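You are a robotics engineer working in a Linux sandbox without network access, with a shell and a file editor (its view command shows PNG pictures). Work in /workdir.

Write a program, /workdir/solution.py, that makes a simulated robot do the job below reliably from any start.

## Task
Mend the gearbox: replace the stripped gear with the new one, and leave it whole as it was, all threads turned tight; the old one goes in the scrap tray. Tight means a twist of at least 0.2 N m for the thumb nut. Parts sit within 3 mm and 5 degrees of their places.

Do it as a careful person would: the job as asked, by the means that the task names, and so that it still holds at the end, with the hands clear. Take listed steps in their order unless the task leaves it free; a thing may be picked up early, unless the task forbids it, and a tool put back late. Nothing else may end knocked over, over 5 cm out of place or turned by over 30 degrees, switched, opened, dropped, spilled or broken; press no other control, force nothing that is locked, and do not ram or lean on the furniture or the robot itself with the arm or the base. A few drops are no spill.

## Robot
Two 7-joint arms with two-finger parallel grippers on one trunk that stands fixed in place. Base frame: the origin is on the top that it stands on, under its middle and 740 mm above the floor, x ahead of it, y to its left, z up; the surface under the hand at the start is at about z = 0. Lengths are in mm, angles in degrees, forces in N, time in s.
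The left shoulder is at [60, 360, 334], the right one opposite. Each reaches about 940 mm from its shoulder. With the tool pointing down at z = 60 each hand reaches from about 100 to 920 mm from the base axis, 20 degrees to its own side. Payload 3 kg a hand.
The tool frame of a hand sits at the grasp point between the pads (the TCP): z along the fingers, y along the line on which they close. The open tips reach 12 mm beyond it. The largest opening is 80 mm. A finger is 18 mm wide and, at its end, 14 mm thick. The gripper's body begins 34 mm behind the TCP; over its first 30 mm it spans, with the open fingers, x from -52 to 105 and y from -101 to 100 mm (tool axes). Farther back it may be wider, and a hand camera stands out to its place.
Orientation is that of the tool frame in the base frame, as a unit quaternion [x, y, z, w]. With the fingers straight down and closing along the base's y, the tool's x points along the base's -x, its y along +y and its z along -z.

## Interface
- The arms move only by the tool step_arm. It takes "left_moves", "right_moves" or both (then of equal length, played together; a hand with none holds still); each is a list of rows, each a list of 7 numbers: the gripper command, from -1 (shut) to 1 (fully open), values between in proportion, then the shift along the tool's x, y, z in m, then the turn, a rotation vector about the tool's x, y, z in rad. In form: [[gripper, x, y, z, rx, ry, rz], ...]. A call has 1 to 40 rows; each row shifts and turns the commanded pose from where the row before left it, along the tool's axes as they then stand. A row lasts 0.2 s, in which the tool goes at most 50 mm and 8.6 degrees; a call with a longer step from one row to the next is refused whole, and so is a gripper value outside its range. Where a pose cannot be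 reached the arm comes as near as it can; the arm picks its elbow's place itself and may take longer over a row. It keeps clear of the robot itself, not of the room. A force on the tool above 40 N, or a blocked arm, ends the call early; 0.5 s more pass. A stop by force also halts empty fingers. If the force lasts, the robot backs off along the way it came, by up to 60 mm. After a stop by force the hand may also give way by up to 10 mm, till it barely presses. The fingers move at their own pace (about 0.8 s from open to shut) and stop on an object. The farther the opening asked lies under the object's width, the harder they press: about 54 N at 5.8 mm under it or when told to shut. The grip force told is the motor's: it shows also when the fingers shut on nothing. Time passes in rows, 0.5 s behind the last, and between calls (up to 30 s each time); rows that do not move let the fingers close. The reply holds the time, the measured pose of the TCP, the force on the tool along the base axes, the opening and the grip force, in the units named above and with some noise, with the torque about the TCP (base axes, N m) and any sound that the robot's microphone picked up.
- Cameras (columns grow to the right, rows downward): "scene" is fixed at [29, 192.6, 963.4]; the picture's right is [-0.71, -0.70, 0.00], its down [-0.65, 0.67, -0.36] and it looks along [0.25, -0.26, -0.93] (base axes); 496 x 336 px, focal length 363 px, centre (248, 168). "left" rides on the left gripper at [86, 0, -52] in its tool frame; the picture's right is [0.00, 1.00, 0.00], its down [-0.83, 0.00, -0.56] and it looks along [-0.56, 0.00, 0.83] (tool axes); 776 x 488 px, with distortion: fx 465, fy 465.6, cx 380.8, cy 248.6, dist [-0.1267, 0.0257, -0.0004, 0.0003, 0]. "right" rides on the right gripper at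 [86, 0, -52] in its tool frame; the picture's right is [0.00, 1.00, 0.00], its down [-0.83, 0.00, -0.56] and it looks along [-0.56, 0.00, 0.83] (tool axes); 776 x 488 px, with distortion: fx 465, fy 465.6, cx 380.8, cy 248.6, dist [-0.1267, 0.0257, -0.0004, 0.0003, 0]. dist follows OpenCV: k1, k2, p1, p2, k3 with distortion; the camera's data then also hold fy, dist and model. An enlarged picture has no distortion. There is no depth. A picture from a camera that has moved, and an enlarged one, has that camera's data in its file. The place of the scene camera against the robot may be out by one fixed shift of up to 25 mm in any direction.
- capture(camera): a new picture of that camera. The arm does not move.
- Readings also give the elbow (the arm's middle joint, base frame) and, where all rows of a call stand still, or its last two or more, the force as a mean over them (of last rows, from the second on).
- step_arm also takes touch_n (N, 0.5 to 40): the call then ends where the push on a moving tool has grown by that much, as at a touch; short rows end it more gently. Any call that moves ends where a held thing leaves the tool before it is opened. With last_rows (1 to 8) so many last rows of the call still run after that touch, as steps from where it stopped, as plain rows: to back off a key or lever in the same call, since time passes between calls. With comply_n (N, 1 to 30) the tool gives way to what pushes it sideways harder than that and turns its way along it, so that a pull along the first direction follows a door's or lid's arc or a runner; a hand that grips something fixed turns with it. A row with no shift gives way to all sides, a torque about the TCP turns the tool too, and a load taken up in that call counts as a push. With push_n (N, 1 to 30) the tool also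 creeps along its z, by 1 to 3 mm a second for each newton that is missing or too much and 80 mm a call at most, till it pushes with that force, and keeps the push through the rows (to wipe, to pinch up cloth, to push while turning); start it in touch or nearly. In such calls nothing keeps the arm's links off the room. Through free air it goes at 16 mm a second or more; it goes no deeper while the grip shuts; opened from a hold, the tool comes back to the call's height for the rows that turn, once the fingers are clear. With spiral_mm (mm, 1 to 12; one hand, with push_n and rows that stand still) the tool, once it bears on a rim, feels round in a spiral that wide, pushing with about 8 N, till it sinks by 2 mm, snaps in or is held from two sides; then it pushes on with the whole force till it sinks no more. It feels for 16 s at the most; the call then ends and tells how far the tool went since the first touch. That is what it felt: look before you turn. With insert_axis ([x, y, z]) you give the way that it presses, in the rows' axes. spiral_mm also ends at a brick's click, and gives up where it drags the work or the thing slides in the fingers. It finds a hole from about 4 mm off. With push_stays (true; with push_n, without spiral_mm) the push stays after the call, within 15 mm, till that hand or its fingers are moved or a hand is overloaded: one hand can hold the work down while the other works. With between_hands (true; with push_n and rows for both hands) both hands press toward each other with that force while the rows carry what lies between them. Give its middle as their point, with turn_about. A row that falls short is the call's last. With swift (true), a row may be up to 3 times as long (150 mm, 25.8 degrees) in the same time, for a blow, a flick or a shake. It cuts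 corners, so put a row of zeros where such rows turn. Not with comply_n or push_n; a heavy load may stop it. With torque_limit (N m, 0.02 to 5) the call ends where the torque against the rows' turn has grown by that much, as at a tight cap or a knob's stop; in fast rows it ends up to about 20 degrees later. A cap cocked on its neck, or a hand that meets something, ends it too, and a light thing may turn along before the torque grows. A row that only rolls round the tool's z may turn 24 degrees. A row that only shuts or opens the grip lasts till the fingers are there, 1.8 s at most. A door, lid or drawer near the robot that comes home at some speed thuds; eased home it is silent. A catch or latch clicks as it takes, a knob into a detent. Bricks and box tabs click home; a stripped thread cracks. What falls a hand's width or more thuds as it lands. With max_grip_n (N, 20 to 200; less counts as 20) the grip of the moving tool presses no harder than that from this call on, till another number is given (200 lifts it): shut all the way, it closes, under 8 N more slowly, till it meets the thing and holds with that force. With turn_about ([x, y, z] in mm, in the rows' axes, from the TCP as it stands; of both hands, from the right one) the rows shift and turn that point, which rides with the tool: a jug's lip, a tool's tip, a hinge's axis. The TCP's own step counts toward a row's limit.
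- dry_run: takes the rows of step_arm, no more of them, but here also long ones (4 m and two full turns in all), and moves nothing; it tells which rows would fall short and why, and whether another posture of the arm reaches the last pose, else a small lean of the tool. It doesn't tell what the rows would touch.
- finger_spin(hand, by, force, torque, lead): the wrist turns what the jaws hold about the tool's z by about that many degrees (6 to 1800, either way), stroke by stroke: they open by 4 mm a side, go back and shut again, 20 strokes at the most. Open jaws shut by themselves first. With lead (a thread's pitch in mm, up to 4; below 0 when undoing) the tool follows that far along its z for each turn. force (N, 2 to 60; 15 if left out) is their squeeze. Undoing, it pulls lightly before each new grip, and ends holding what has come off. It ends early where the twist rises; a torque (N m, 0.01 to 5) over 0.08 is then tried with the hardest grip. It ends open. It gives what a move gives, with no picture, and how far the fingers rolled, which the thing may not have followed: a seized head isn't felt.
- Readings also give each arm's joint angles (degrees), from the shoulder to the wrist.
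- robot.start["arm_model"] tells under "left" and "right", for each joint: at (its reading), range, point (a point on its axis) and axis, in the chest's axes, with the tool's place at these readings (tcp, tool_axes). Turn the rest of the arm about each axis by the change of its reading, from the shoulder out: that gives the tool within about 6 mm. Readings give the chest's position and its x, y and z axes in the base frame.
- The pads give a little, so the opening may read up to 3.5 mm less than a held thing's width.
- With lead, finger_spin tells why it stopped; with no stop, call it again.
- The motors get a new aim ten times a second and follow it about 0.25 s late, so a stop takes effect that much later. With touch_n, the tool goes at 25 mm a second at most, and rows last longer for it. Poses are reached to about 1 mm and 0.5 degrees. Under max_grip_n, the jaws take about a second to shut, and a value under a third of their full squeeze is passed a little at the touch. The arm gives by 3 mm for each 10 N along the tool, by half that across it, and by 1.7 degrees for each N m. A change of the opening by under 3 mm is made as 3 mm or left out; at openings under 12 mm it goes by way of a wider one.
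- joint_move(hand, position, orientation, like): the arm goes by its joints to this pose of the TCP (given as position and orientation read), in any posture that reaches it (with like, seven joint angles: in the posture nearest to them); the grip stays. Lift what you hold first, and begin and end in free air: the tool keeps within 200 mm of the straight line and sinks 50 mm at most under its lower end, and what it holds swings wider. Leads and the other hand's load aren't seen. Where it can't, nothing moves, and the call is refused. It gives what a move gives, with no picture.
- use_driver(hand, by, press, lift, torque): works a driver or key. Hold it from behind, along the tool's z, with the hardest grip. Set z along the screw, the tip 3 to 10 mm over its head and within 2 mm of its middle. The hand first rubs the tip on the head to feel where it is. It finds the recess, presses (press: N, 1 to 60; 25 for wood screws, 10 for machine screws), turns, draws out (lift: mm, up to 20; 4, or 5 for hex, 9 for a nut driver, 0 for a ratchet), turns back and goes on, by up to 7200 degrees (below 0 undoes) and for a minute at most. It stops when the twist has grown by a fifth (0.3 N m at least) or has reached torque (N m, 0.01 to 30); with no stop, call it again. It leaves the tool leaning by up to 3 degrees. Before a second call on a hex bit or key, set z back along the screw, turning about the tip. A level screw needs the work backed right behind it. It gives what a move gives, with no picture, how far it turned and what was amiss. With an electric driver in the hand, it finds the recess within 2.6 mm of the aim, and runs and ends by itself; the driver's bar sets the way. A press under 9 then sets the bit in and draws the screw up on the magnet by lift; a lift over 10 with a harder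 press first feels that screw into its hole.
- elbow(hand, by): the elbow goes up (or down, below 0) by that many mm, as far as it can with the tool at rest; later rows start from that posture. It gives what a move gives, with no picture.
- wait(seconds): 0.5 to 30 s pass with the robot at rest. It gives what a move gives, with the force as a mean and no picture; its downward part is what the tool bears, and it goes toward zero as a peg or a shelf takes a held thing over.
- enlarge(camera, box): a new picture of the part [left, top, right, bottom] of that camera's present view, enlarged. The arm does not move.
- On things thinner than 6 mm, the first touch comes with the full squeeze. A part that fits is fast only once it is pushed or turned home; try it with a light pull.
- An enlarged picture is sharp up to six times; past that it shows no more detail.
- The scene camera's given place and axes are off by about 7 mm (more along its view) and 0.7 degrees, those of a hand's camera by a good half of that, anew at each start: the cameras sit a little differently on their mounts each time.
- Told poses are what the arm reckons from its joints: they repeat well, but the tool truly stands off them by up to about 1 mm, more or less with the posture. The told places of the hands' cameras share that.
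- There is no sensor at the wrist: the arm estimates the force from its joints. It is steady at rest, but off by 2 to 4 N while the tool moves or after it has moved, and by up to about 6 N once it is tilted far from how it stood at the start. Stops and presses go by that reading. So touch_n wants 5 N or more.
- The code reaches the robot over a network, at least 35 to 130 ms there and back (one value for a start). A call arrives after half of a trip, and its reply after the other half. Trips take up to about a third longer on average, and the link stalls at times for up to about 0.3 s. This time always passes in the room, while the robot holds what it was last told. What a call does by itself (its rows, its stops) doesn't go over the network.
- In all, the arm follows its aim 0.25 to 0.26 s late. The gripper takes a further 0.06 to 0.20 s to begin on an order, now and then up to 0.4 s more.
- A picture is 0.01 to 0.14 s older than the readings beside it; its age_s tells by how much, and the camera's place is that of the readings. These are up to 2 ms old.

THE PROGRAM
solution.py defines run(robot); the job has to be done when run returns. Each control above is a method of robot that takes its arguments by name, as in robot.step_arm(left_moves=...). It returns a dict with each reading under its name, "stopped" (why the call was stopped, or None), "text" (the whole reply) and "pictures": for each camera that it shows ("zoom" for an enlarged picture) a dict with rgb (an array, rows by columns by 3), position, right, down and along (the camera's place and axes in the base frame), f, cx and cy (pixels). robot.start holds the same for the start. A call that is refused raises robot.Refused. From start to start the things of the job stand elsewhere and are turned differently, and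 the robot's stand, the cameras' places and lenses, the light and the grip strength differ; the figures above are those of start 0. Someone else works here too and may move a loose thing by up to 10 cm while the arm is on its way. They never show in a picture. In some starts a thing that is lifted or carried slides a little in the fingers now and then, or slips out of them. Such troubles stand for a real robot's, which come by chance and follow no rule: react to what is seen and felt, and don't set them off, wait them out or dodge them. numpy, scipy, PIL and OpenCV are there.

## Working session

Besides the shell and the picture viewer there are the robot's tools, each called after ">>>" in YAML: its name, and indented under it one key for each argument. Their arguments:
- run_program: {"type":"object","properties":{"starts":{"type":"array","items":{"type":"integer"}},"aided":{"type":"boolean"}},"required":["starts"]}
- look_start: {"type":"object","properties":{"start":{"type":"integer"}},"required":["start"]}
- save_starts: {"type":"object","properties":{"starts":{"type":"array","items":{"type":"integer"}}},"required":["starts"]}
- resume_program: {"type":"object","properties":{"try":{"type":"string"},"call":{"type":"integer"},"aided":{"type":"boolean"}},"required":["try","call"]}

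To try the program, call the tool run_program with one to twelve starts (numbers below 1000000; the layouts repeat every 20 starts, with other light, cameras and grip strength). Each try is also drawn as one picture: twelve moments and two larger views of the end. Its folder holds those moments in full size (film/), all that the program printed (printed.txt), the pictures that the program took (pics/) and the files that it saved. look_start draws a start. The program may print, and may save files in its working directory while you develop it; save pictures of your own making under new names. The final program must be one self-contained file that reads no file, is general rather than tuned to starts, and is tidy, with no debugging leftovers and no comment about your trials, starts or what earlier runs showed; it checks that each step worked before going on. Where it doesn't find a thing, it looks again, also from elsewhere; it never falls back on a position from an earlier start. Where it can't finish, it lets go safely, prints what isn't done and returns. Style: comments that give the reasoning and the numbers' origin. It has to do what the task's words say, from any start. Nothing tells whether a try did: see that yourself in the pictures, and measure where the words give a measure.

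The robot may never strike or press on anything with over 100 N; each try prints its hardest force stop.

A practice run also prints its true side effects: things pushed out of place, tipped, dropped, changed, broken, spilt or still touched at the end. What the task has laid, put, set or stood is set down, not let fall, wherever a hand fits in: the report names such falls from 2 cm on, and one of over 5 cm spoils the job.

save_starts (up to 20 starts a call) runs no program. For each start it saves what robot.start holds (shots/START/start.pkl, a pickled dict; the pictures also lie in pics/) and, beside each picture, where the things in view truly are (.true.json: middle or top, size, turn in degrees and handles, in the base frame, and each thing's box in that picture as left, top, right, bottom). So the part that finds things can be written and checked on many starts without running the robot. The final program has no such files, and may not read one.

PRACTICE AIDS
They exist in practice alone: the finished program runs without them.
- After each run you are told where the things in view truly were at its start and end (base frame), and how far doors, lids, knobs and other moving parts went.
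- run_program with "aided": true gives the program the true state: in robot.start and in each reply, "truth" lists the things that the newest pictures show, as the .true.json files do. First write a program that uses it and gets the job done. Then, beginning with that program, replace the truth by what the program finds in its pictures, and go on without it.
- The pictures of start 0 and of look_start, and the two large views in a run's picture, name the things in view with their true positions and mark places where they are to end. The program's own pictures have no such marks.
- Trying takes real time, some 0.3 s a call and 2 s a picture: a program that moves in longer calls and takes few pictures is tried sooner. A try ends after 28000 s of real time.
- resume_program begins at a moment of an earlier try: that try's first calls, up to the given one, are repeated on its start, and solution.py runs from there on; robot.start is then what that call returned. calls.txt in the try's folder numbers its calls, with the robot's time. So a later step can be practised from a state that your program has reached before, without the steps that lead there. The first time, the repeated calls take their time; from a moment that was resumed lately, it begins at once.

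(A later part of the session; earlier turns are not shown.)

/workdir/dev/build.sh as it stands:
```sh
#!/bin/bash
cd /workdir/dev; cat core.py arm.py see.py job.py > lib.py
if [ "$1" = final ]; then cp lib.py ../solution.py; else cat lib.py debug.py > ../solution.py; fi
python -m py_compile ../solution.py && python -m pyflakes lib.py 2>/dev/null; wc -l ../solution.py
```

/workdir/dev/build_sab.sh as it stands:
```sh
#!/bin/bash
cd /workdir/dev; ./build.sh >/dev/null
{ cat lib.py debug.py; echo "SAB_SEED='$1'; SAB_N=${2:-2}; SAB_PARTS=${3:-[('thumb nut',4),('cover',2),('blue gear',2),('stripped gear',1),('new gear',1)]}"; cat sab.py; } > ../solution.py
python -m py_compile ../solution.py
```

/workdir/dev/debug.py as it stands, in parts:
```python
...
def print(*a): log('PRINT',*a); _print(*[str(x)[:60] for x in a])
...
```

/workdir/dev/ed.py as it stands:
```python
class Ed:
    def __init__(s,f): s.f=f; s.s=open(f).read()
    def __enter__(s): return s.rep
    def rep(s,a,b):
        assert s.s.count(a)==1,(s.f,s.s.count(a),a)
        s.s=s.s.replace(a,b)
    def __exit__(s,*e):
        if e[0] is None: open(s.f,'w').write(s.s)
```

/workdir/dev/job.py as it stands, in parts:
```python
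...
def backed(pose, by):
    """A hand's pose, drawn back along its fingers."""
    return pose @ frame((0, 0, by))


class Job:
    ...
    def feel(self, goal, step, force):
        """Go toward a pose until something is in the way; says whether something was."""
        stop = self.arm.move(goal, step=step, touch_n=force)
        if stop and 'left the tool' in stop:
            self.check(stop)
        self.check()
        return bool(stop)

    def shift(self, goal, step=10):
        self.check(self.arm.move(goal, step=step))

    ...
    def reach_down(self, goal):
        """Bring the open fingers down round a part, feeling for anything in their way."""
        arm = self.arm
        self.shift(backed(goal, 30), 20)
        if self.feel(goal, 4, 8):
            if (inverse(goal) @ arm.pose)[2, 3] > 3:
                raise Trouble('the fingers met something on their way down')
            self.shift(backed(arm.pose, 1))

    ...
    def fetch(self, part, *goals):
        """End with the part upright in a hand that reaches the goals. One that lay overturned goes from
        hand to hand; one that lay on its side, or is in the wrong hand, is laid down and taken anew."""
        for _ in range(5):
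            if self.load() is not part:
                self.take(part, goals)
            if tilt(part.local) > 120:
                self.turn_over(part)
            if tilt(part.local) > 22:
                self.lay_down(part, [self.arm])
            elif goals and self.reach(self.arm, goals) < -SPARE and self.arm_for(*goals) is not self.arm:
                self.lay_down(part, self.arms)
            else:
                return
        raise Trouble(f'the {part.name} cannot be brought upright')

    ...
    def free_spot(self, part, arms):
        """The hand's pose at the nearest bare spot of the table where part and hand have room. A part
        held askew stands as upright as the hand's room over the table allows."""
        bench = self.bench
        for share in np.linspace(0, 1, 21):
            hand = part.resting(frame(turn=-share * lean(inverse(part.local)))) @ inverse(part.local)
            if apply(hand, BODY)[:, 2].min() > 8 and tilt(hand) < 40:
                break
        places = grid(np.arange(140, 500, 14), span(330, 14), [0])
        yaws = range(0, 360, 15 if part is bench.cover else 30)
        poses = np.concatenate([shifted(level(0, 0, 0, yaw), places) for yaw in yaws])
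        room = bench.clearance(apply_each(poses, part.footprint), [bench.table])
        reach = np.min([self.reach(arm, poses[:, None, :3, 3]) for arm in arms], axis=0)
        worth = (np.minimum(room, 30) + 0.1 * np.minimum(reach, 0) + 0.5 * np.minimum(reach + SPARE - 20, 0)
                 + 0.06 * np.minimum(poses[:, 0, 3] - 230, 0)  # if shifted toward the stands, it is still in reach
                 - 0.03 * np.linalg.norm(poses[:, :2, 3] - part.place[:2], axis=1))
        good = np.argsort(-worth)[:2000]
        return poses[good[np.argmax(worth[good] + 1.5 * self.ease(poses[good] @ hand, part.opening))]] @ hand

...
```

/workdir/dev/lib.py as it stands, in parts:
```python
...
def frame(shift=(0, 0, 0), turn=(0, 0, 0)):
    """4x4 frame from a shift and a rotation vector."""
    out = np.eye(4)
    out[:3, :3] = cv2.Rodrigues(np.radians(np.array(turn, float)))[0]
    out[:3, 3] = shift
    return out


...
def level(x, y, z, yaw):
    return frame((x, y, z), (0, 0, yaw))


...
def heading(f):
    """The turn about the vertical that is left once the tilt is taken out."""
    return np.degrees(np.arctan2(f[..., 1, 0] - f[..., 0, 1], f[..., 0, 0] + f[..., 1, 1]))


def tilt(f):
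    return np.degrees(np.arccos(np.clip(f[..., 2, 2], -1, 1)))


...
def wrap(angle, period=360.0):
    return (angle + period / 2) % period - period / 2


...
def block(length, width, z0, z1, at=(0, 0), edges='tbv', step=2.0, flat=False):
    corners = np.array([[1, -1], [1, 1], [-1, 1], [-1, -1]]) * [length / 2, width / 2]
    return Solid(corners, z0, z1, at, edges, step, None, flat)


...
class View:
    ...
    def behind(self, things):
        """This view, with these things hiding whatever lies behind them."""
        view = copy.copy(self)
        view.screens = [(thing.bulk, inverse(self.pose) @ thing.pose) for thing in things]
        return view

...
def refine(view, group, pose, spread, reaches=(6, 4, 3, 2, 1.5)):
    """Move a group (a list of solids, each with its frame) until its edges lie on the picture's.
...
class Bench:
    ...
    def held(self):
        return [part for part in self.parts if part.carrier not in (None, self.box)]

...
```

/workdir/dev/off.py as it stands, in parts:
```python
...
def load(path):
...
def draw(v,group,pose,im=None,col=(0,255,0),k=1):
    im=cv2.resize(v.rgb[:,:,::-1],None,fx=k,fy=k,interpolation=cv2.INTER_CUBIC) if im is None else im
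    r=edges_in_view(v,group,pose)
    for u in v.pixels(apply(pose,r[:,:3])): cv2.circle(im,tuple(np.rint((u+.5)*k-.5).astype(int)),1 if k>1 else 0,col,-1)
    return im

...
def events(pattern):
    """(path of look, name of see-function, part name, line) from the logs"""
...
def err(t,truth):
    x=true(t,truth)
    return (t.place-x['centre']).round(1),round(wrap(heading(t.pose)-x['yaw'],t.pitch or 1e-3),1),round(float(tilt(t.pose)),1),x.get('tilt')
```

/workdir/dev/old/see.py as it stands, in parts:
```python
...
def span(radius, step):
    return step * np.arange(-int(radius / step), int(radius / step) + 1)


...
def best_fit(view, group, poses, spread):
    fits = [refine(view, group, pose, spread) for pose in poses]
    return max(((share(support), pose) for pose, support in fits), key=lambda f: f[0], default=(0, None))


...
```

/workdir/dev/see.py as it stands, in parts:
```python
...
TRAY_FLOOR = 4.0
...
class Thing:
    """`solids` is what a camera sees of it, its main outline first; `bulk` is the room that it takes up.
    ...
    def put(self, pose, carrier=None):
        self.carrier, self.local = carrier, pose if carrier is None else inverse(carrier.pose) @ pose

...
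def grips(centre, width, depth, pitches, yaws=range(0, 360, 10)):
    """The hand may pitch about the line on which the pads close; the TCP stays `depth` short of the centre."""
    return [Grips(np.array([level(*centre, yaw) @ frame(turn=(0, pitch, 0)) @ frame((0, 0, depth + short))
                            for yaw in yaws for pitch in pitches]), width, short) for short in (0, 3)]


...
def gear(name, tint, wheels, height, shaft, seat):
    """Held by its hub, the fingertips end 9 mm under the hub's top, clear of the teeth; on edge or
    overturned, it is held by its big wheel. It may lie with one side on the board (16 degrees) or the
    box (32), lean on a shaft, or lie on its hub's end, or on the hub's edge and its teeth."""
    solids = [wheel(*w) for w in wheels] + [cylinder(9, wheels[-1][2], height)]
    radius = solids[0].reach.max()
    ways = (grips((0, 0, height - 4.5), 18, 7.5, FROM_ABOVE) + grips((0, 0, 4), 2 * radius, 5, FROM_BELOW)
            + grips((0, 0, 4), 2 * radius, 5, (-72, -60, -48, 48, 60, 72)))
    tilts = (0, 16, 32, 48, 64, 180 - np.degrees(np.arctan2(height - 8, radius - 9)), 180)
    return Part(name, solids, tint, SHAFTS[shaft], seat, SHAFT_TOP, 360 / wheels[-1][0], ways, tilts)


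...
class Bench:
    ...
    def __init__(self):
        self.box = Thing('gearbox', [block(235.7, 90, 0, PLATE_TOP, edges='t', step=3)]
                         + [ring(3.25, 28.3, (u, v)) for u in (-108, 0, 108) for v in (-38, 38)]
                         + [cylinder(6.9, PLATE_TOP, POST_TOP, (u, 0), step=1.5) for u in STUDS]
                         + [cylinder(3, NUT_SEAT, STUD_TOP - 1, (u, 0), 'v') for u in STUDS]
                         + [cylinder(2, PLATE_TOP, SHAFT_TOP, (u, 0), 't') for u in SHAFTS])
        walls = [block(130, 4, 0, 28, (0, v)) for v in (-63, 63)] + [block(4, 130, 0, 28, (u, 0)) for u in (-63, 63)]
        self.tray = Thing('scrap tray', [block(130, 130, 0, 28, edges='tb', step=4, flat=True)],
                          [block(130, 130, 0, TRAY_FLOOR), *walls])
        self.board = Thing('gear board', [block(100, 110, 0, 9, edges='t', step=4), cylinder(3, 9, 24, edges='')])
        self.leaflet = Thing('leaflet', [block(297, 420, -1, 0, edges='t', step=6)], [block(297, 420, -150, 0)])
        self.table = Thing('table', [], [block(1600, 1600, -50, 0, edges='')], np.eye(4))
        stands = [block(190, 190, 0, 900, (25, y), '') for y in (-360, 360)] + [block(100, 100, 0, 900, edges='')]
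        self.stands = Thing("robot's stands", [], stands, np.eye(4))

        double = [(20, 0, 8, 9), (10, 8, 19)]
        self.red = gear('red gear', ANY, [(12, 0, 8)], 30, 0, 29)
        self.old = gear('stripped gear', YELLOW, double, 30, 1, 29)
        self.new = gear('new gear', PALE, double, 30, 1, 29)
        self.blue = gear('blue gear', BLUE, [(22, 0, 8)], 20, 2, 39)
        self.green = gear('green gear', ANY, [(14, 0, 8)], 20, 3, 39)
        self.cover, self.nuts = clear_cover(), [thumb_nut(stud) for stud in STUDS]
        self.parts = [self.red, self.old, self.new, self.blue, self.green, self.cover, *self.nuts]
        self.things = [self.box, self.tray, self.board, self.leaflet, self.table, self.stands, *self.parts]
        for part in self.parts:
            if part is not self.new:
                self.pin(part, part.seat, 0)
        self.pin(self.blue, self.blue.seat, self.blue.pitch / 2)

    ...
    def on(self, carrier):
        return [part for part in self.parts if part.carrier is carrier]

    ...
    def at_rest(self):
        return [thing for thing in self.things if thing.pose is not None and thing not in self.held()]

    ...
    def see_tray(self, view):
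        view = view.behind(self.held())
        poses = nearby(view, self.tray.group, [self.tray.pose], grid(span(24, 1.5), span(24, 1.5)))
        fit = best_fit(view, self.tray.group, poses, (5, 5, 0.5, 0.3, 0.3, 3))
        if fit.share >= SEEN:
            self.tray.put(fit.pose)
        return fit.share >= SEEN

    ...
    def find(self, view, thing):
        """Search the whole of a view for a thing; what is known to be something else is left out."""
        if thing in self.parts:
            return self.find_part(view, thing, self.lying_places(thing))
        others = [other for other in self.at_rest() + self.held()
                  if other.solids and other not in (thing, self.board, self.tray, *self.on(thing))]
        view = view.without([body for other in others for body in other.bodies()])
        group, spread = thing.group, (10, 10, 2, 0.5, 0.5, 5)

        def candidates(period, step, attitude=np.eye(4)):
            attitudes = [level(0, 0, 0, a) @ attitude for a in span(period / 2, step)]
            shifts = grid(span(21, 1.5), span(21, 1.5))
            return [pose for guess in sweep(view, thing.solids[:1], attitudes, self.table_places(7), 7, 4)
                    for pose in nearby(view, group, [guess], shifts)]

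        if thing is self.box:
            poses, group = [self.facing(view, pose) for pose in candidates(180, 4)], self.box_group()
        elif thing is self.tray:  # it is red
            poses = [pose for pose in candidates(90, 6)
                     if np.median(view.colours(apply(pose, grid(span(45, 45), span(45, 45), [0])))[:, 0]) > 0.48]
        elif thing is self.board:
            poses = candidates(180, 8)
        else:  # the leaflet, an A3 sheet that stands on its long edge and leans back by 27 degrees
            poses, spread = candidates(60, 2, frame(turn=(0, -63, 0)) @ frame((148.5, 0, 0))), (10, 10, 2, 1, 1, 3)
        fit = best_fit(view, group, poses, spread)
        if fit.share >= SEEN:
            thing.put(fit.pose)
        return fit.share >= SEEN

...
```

View /workdir/dev/v.png

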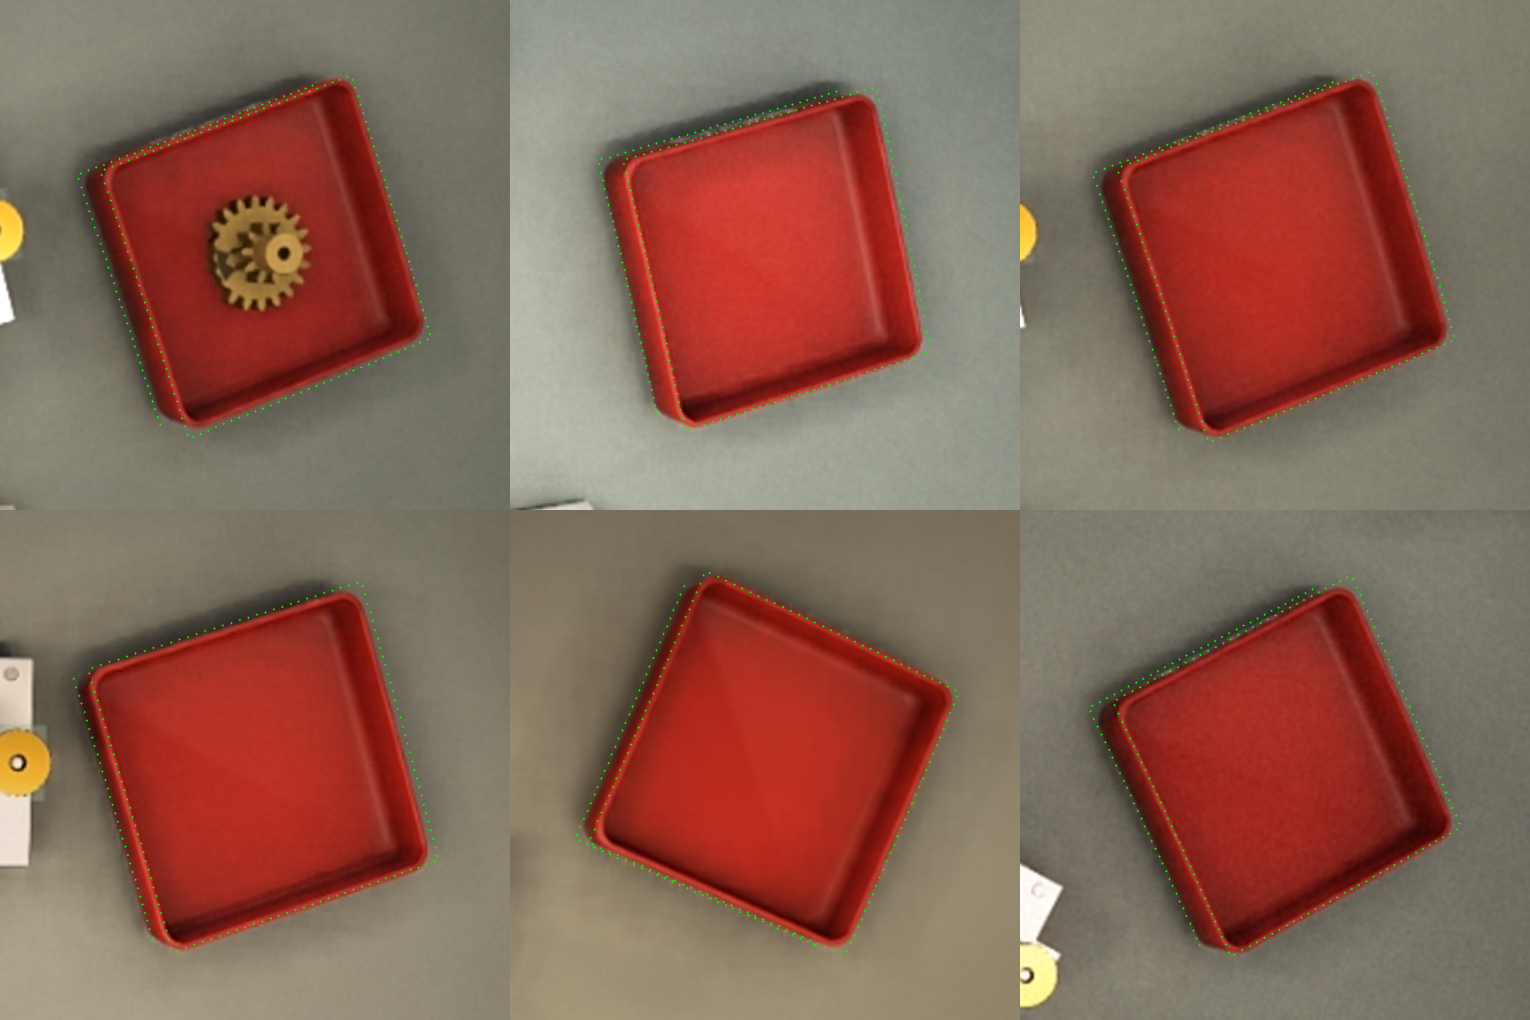

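```bash
cd /workdir/dev && cat > t65.py <<'EOF'
from off import *
from multiprocessing import Pool
cv2.setNumThreads(1)
ev=[e for p in ('034_*','037_*','038_*') for e in events(p) if e[2]=='scrap tray' and (e[1]=='see_tray' or 'True' in e[3])]
data=[]
for e in ev:
    b,v,arm,tr=load(e[0]); x=[t for t in tr if t['name']=='scrap']
    if x and arm.calibrated: data.append((e[1],v.behind(b.held()),level(*x[0]['top'][:2],0,x[0]['yaw'])))
import random; random.seed(0); random.shuffle(data); data=data[:50]
def f(p):
    s1,z1,s2=p
    g=[([block(s1,s1,z1-1,z1,edges='t',step=4),block(s2,s2,1,z1-1,edges='b',step=4,flat=True)],np.eye(4))]
    R={'find':[],'see_tray':[]}
    for k,v,pose in data:
        fit=refine(v,g,pose,(5,5,2,.3,.3,3)); R[k].append([fit.share,*(fit.pose-pose)[:3,3]])
    return p,{k:(np.mean(r,0)[[0,3]].round(2),np.min(r,0)[0].round(2),np.std(r,0)[1:].round(1)) for k,r in R.items()}
with Pool(2) as P:
    for r in P.map(f,[(s1,z1,s2) for s1 in(126,127.5,129) for z1 in(26,28) for s2 in(118,121,124)]): print(*r)
EOF
OMP_NUM_THREADS=1 timeout 570 python t65.py
```

```text
(126, 26, 118) {'find': (array([0.76, 2.18]), np.float64(0.64), array([1.1, 1.7, 3.1])), 'see_tray': (array([0.77, 1.09]), np.float64(0.51), array([0.6, 0.4, 1.4]))}
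(126, 26, 121) {'find': (array([0.75, 2.95]), np.float64(0.48), array([1.2, 2.5, 3.3])), 'see_tray': (array([0.75, 1.12]), np.float64(0.51), array([0.6, 0.4, 1.4]))}
(126, 26, 124) {'find': (array([0.77, 3.04]), np.float64(0.57), array([1.2, 1.7, 3.1])), 'see_tray': (array([0.74, 1.15]), np.float64(0.51), array([0.5, 0.4, 1.4]))}
(126, 28, 118) {'find': (array([0.75, 1.44]), np.float64(0.62), array([1.1, 2.1, 3.1])), 'see_tray': (array([0.78, 0.49]), np.float64(0.56), array([0.7, 0.4, 1.4]))}
(126, 28, 121) {'find': (array([0.76, 1.74]), np.float64(0.55), array([1.2, 2.3, 3.2])), 'see_tray': (array([0.76, 0.52]), np.float64(0.56), array([0.7, 0.4, 1.4]))}
(126, 28, 124) {'find': (array([0.77, 1.31]), np.float64(0.59), array([1.2, 1.5, 2.9])), 'see_tray': (array([0.73, 0.49]), np.float64(0.49), array([0.7, 0.4, 1.4]))}
(127.5, 26, 118) {'find': (array([0.76, 0.1 ]), np.float64(0.64), array([1.2, 1.3, 2.3])), 'see_tray': (array([0.78, 1.14]), np.float64(0.62), array([0.7, 0.9, 0.5]))}
(127.5, 26, 121) {'find': (array([0.73, 0.47]), np.float64(0.54), array([1.1, 1.9, 2.5])), 'see_tray': (array([0.77, 1.13]), np.float64(0.59), array([0.7, 0.9, 0.5]))}
(127.5, 26, 124) {'find': (array([0.8 , 0.81]), np.float64(0.6), array([1.2, 1.7, 2.4])), 'see_tray': (array([0.76, 1.27]), np.float64(0.6), array([0.7, 1. , 0.4]))}
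(127.5, 28, 118) {'find': (array([ 0.75, -0.75]), np.float64(0.62), array([1.3, 1.4, 1.5])), 'see_tray': (array([0.77, 0.61]), np.float64(0.64), array([0.7, 0.9, 1.3]))}
(127.5, 28, 121) {'find': (array([ 0.8 , -0.35]), np.float64(0.59), array([1.2, 2.1, 1.9])), 'see_tray': (array([0.77, 0.64]), np.float64(0.65), array([0.6, 0.9, 1.3]))}
(127.5, 28, 124) {'find': (array([ 0.8 , -0.32]), np.float64(0.58), array([1.2, 1.4, 1.2])), 'see_tray': (array([0.77, 0.64]), np.float64(0.66), array([0.6, 0.9, 1.3]))}
(129, 26, 118) {'find': (array([ 0.76, -2.71]), np.float64(0.59), array([1.2, 1.2, 1.7])), 'see_tray': (array([0.78, 1.3 ]), np.float64(0.67), array([0.5, 0.7, 1.4]))}
(129, 26, 121) {'find': (array([ 0.73, -2.2 ]), np.float64(0.6), array([1.1, 1.4, 1.7])), 'see_tray': (array([0.78, 1.31]), np.float64(0.59), array([0.5, 0.8, 1.4]))}
(129, 26, 124) {'find': (array([ 0.79, -1.45]), np.float64(0.61), array([1.2, 1.6, 2.1])), 'see_tray': (array([0.76, 1.48]), np.float64(0.64), array([0.5, 0.7, 1.3]))}
(129, 28, 118) {'find': (array([ 0.75, -3.95]), np.float64(0.56), array([1.2, 1.3, 2.1])), 'see_tray': (array([0.78, 0.71]), np.float64(0.72), array([0.5, 0.7, 0.8]))}
(129, 28, 121) {'find': (array([ 0.72, -3.1 ]), np.float64(0.54), array([1.2, 1.7, 2.1])), 'see_tray': (array([0.77, 0.72]), np.float64(0.63), array([0.5, 0.7, 0.8]))}
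(129, 28, 124) {'find': (array([ 0.81, -2.81]), np.float64(0.63), array([1.2, 1.6, 2.1])), 'see_tray': (array([0.76, 0.72]), np.float64(0.63), array([0.5, 0.7, 0.8]))}
```

```bash
cd /workdir/dev && cat > /tmp/e4.py <<'EOF'
from ed import Ed
with Ed('see.py') as rep:
    rep('''        self.tray = Thing('scrap tray', [block(130, 130, 0, 28, edges='tb', step=4, flat=True)],
                          [block(130, 130, 0, TRAY_FLOOR), *walls])
''','''        self.tray = Thing('scrap tray', [block(127.5, 127.5, 27, 28, edges='t', step=4),
                                         block(124, 124, 1, 27, edges='b', step=4, flat=True)],
                          [block(130, 130, 0, TRAY_FLOOR), *walls])
''')
    rep("fit = best_fit(view, self.tray.group, poses, (5, 5, 0.5, 0.3, 0.3, 3))","fit = best_fit(view, self.tray.group, poses + [self.tray.pose], (5, 5, 2, 0.3, 0.3, 3))")
    rep('''box (32), lean on a shaft, or lie on its hub's end, or on the hub's edge and its teeth."""''','''box (32), lean on a shaft, or lie on its hub's end, or on the hub's edge and its teeth or their roots."""''')
    rep('''            + grips((0, 0, 4), 2 * radius, 5, (-72, -60, -48, 48, 60, 72)))
    tilts = (0, 16, 32, 48, 64, 180 - np.degrees(np.arctan2(height - 8, radius - 9)), 180)
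''','''            + grips((0, 0, 4), 2 * radius, 5, np.r_[span(42, 14) - 90, span(42, 14) + 90]))
    tilts = (0, 16, 32, 48, 64, *(180 - np.degrees(np.arctan2(height - 8, radius - r)) for r in (14, 9)), 180)
''')
with Ed('job.py') as rep:
    rep('''        self.shift(backed(goal, 30), 20)
        if self.feel(goal, 4, 8):
''','''        if self.feel(backed(goal, 30), 5, 12) or self.feel(goal, 4, 8):
''')
    rep("if tilt(part.local) > 120:","if tilt(part.local) > 140:")
    rep('''        held askew stands as upright as the hand's room over the table allows."""
        bench = self.bench
        for share in np.linspace(0, 1, 21):
''','''        held askew stands as upright as the hand's room over the table allows; one that is held more
        than half overturned is left so, for it can be turned over once it lies in the open."""
        bench = self.bench
        for share in np.linspace(0, 1, 21) if tilt(part.local) < 100 else [1]:
''')
EOF
PYTHONPATH=. python /tmp/e4.py && ./build.sh && cat > t66.py <<'EOF'
from off import *
from multiprocessing import Pool
cv2.setNumThreads(1)
ev=[e for p in ('034_*','037_*','038_*') for e in events(p) if e[2]=='scrap tray']
def f(e):
    b,v,arm,tr=load(e[0]); x=[t for t in tr if t['name']=='scrap']
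    if not x: return None
    pose=level(*x[0]['top'][:2],0,x[0]['yaw'])
    if e[1]=='see_tray':
        b.tray.put(frame(np.random.randn(3)*1.5)@pose); r=b.see_tray(v)
    else: r=b.find(v,b.tray)
    return e[0][14:],e[1],'True' in e[3],r,(b.tray.pose-pose)[:3,3].round(1) if r else None
with Pool(2) as P: R=[r for r in P.map(f,ev) if r]
for k in('find','see_tray'): print(k,sum(r[1]==k for r in R),sum(r[2] for r in R if r[1]==k),sum(r[3] for r in R if r[1]==k),np.abs([r[4] for r in R if r[1]==k and r[3]]).max(0))
for r in R:
    if r[2] and not r[3] or r[3] and np.abs(r[4]).max()>5: print(*r)
for k in range(29,40):
    b,v,arm,tr=load(f'/workdir/runs/038_start1/v{k:03}'); r=b.find(v,b.old); print(k,r and err(b.old,tr))
EOF
OMP_NUM_THREADS=1 timeout 570 python t66.py
```

```text
1701 ../solution.py
find 95 59 58 [13.8 13.7  6. ]
see_tray 30 27 30 [3.  2.2 3.6]
034_start15/v051 find True True [-11.5  -7.6  -0.2]
034_start16/v064 find True True [  0.3 -13.7  -1.6]
034_start17/v053 find True False None
034_start6/v053 find True True [ 3.8 10.4 -1.9]
034_start7/v059 find True True [ 8.9 -3.2 -1.1]
034_start9/v054 find True True [-13.8  -7.3  -0.7]
037_start16/v061 find True False None
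037_start17/v058 find True False None
037_start4/v059 find True True [-9.  -5.8 -0.4]
037_start6/v069 find False True [ 8.8 -2.3 -2.5]
037_start6/v071 find True True [ 8.7 -3.3 -0.1]
037_start7/v067 find True False None
037_start8/v034 find True True [ 1.9 -5.5  1.9]
037_start8/v061 find False True [ -9.1 -13.3  -2.3]
038_start11/v070 find True True [ -2.8 -11.4  -1.1]
038_start13/v034 find True True [ 3.7 -5.7  2.4]
038_start13/v066 find True True [12.6 -4.3 -1.5]
038_start15/v057 find True False None
038_start19/v071 find False True [ 1.1  8.3 -3.2]
038_start19/v076 find False True [ 1.   8.4 -3.6]
038_start19/v081 find False True [12.7 -3.9 -0.9]
038_start19/v085 find True True [ 1.4  8.8 -3.4]
038_start5/v011 find True True [ 1.9 -4.9  6. ]
038_start9/v060 find True False None
29 (array([ 0.9, -3.9,  2.2]), np.float64(-14.6), 121.0, 119)
30 (array([ 1.1, -3. ,  1.2]), np.float64(16.3), 119.3, 119)
31 False
32 (array([ 1.1, -1.3,  1.2]), np.float64(-0.2), 121.0, 119)
33 (array([ 0.9, -2.9,  0.9]), np.float64(17.9), 118.6, 119)
34 (array([ 1.1, -3.5,  2.7]), np.float64(-0.5), 119.6, 119)
35 (array([ 0.7, -1.7,  1.1]), np.float64(-1.8), 118.8, 119)
36 False
37 (array([ 0.7, -1.9,  1.7]), np.float64(-0.2), 120.9, 119)
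38 (array([ 0.8, -3.2,  1. ]), np.float64(-17.2), 118.9, 119)
39 (array([ 0.7, -1.7,  1.5]), np.float64(16.8), 119.0, 119)
```

```bash
cd /workdir/dev && cat > t67.py <<'EOF'
from off import *
import lib
ims=[]
_r=lib.refine
for p in ('034_start16/v064','037_start16/v061','037_start7/v067','034_start9/v054'):
    b,v,arm,tr=load('/workdir/runs/'+p); x=[t for t in tr if t['name']=='scrap']; pose=level(*x[0]['top'][:2],0,x[0]['yaw'])
    im=v.rgb[:,:,::-1].copy()
    def r(view,g,q,s,*a):
        f=_r(view,g,q,s,*a); print(p,(q-pose)[:3,3].round(),round(wrap(heading(q)-heading(pose),90),1),'->',(f.pose-pose)[:3,3].round(),round(wrap(heading(f.pose)-heading(pose),90),1),round(f.share,2)); draw(view,g,f.pose,im); im[view.blind]//=2; return f
    lib.refine=r
    b.find(v,b.tray); print('  true',_r(v,b.tray.group,pose,(5,5,2,.3,.3,3)).share)
    ims.append(im)
cv2.imwrite('v.png',np.vstack([np.hstack(ims[:2]),np.hstack(ims[2:])]))
EOF
python t67.py
```

```text
034_start16/v064 [-4. 18.  0.] -2.0 -> [-4. 19. -2.] -0.2 0.43
034_start16/v064 [-20.  -2.   0.] -2.0 -> [-20.  -1.  -2.] 0.0 0.53
034_start16/v064 [  0. -18.   0.] -2.0 -> [  0. -14.  -2.] -0.0 0.57
034_start16/v064 [17.  3.  0.] -2.0 -> [18.  4. -2.] 0.1 0.49
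  true 0.8520710059171598
037_start16/v061 [ -4. -11.   0.] -8.0 -> [-6. -6. -1.] -5.8 0.36
  true 0.8953488372093024
  true 0.8705882352941177
034_start9/v054 [-17.  -8.   0.] 1.0 -> [-14.  -7.  -1.] -0.0 0.54
  true 0.7929292929292929
```

View /workdir/dev/v.png

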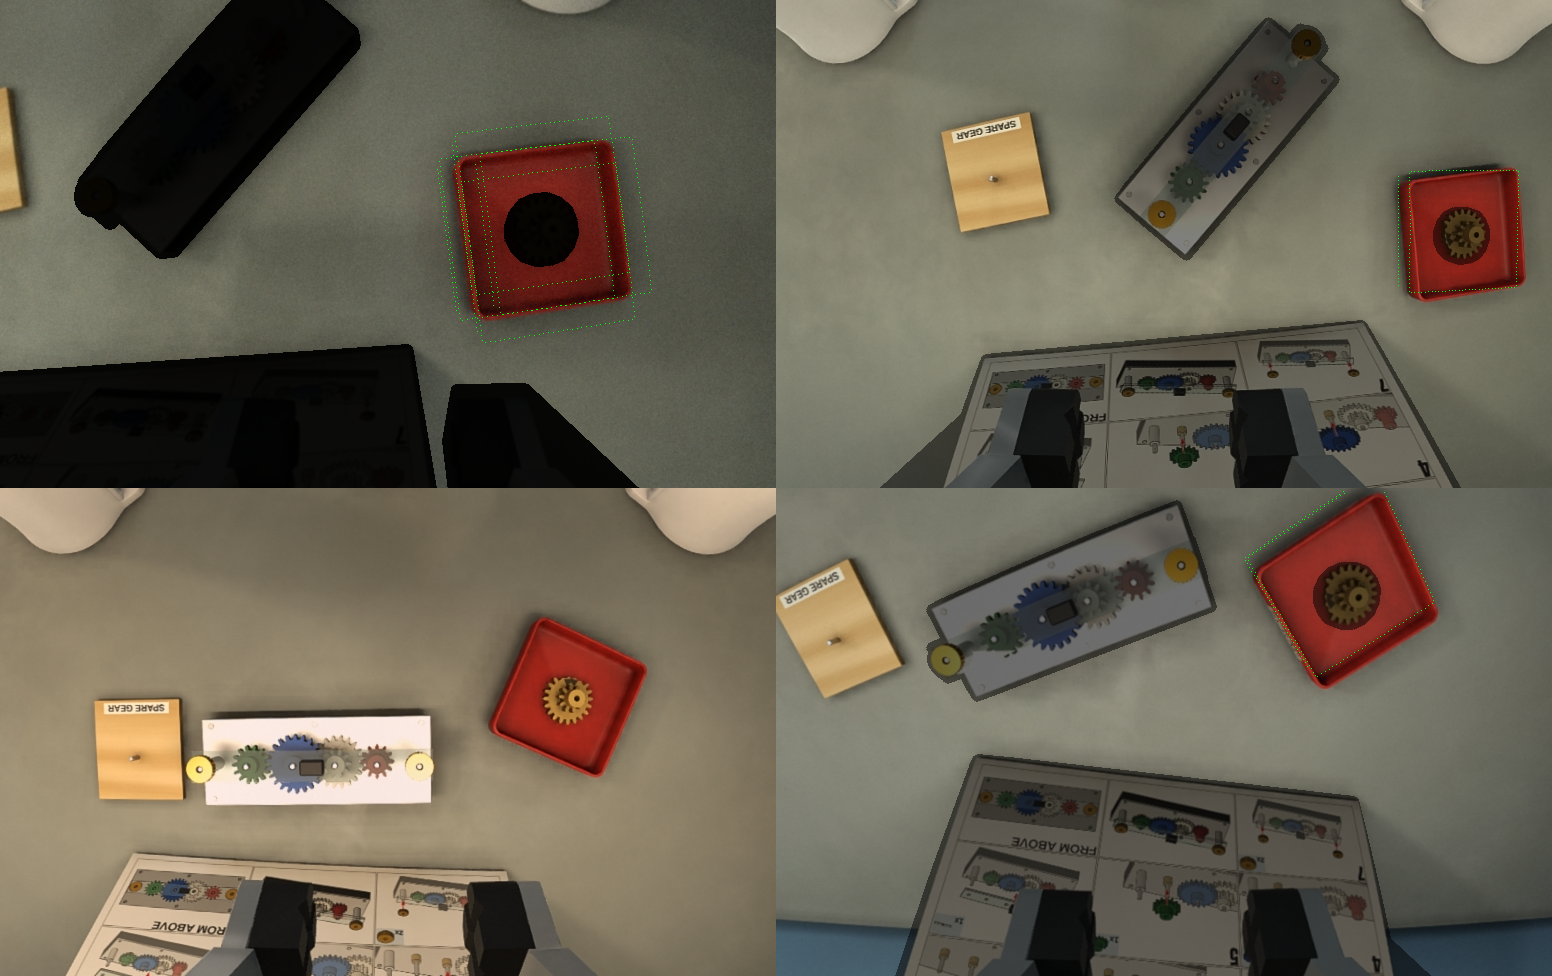

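```bash
cd /workdir/dev && cat > /tmp/e5.py <<'EOF'
from ed import Ed
with Ed('see.py') as rep:
    rep('''        others = [other for other in self.at_rest() + self.held()
                  if other.solids and other not in (thing, self.board, self.tray, *self.on(thing))]
''','''        kept = (thing, *self.on(thing), self.tray, self.old, self.board, self.new)  # these gears lie on their middles
        others = [other for other in self.at_rest() + self.held() if other.solids and other not in kept]
''')
EOF
PYTHONPATH=. python /tmp/e5.py && ./build.sh && sed -i '/^for k in range(29,40)/,$d' t66.py && OMP_NUM_THREADS=1 python t66.py; grep -n "kept = " -B6 -A3 see.py
```

```text
1701 ../solution.py
find 95 59 85 [4.7 5.7 6. ]
see_tray 30 27 30 [3.  2.4 3.2]
037_start8/v034 find True True [ 1.9 -5.5  1.9]
038_start13/v034 find True True [ 3.7 -5.7  2.4]
038_start13/v063 find False True [ 4.3 -5.5  1.7]
038_start5/v011 find True True [ 1.9 -4.9  6. ]
295-    # ------------------------------------------------------------ things that may be anywhere
296-
297-    def find(self, view, thing):
298-        """Search the whole of a view for a thing; what is known to be something else is left out."""
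299-        if thing in self.parts:
300-            return self.find_part(view, thing, self.lying_places(thing))
301:        kept = (thing, *self.on(thing), self.tray, self.old, self.board, self.new)  # these gears lie on their middles
302-        others = [other for other in self.at_rest() + self.held() if other.solids and other not in kept]
303-        view = view.without([body for other in others for body in other.bodies()])
304-        group, spread = thing.group, (10, 10, 2, 0.5, 0.5, 5)
```

```bash
cd /workdir/dev && cat > /tmp/e6.py <<'EOF'
from ed import Ed
with Ed('see.py') as rep:
    rep('''        kept = (thing, *self.on(thing), self.tray, self.old, self.board, self.new)  # these gears lie on their middles
''','''        # The tray and the board are searched for by their middles, so the gears that lie there stay in.
        kept = (thing, *self.on(thing), self.tray, self.old, self.board, self.new)
''')
EOF
PYTHONPATH=. python /tmp/e6.py && ./build_sab.sh c 2
```

```text
(no output)
```

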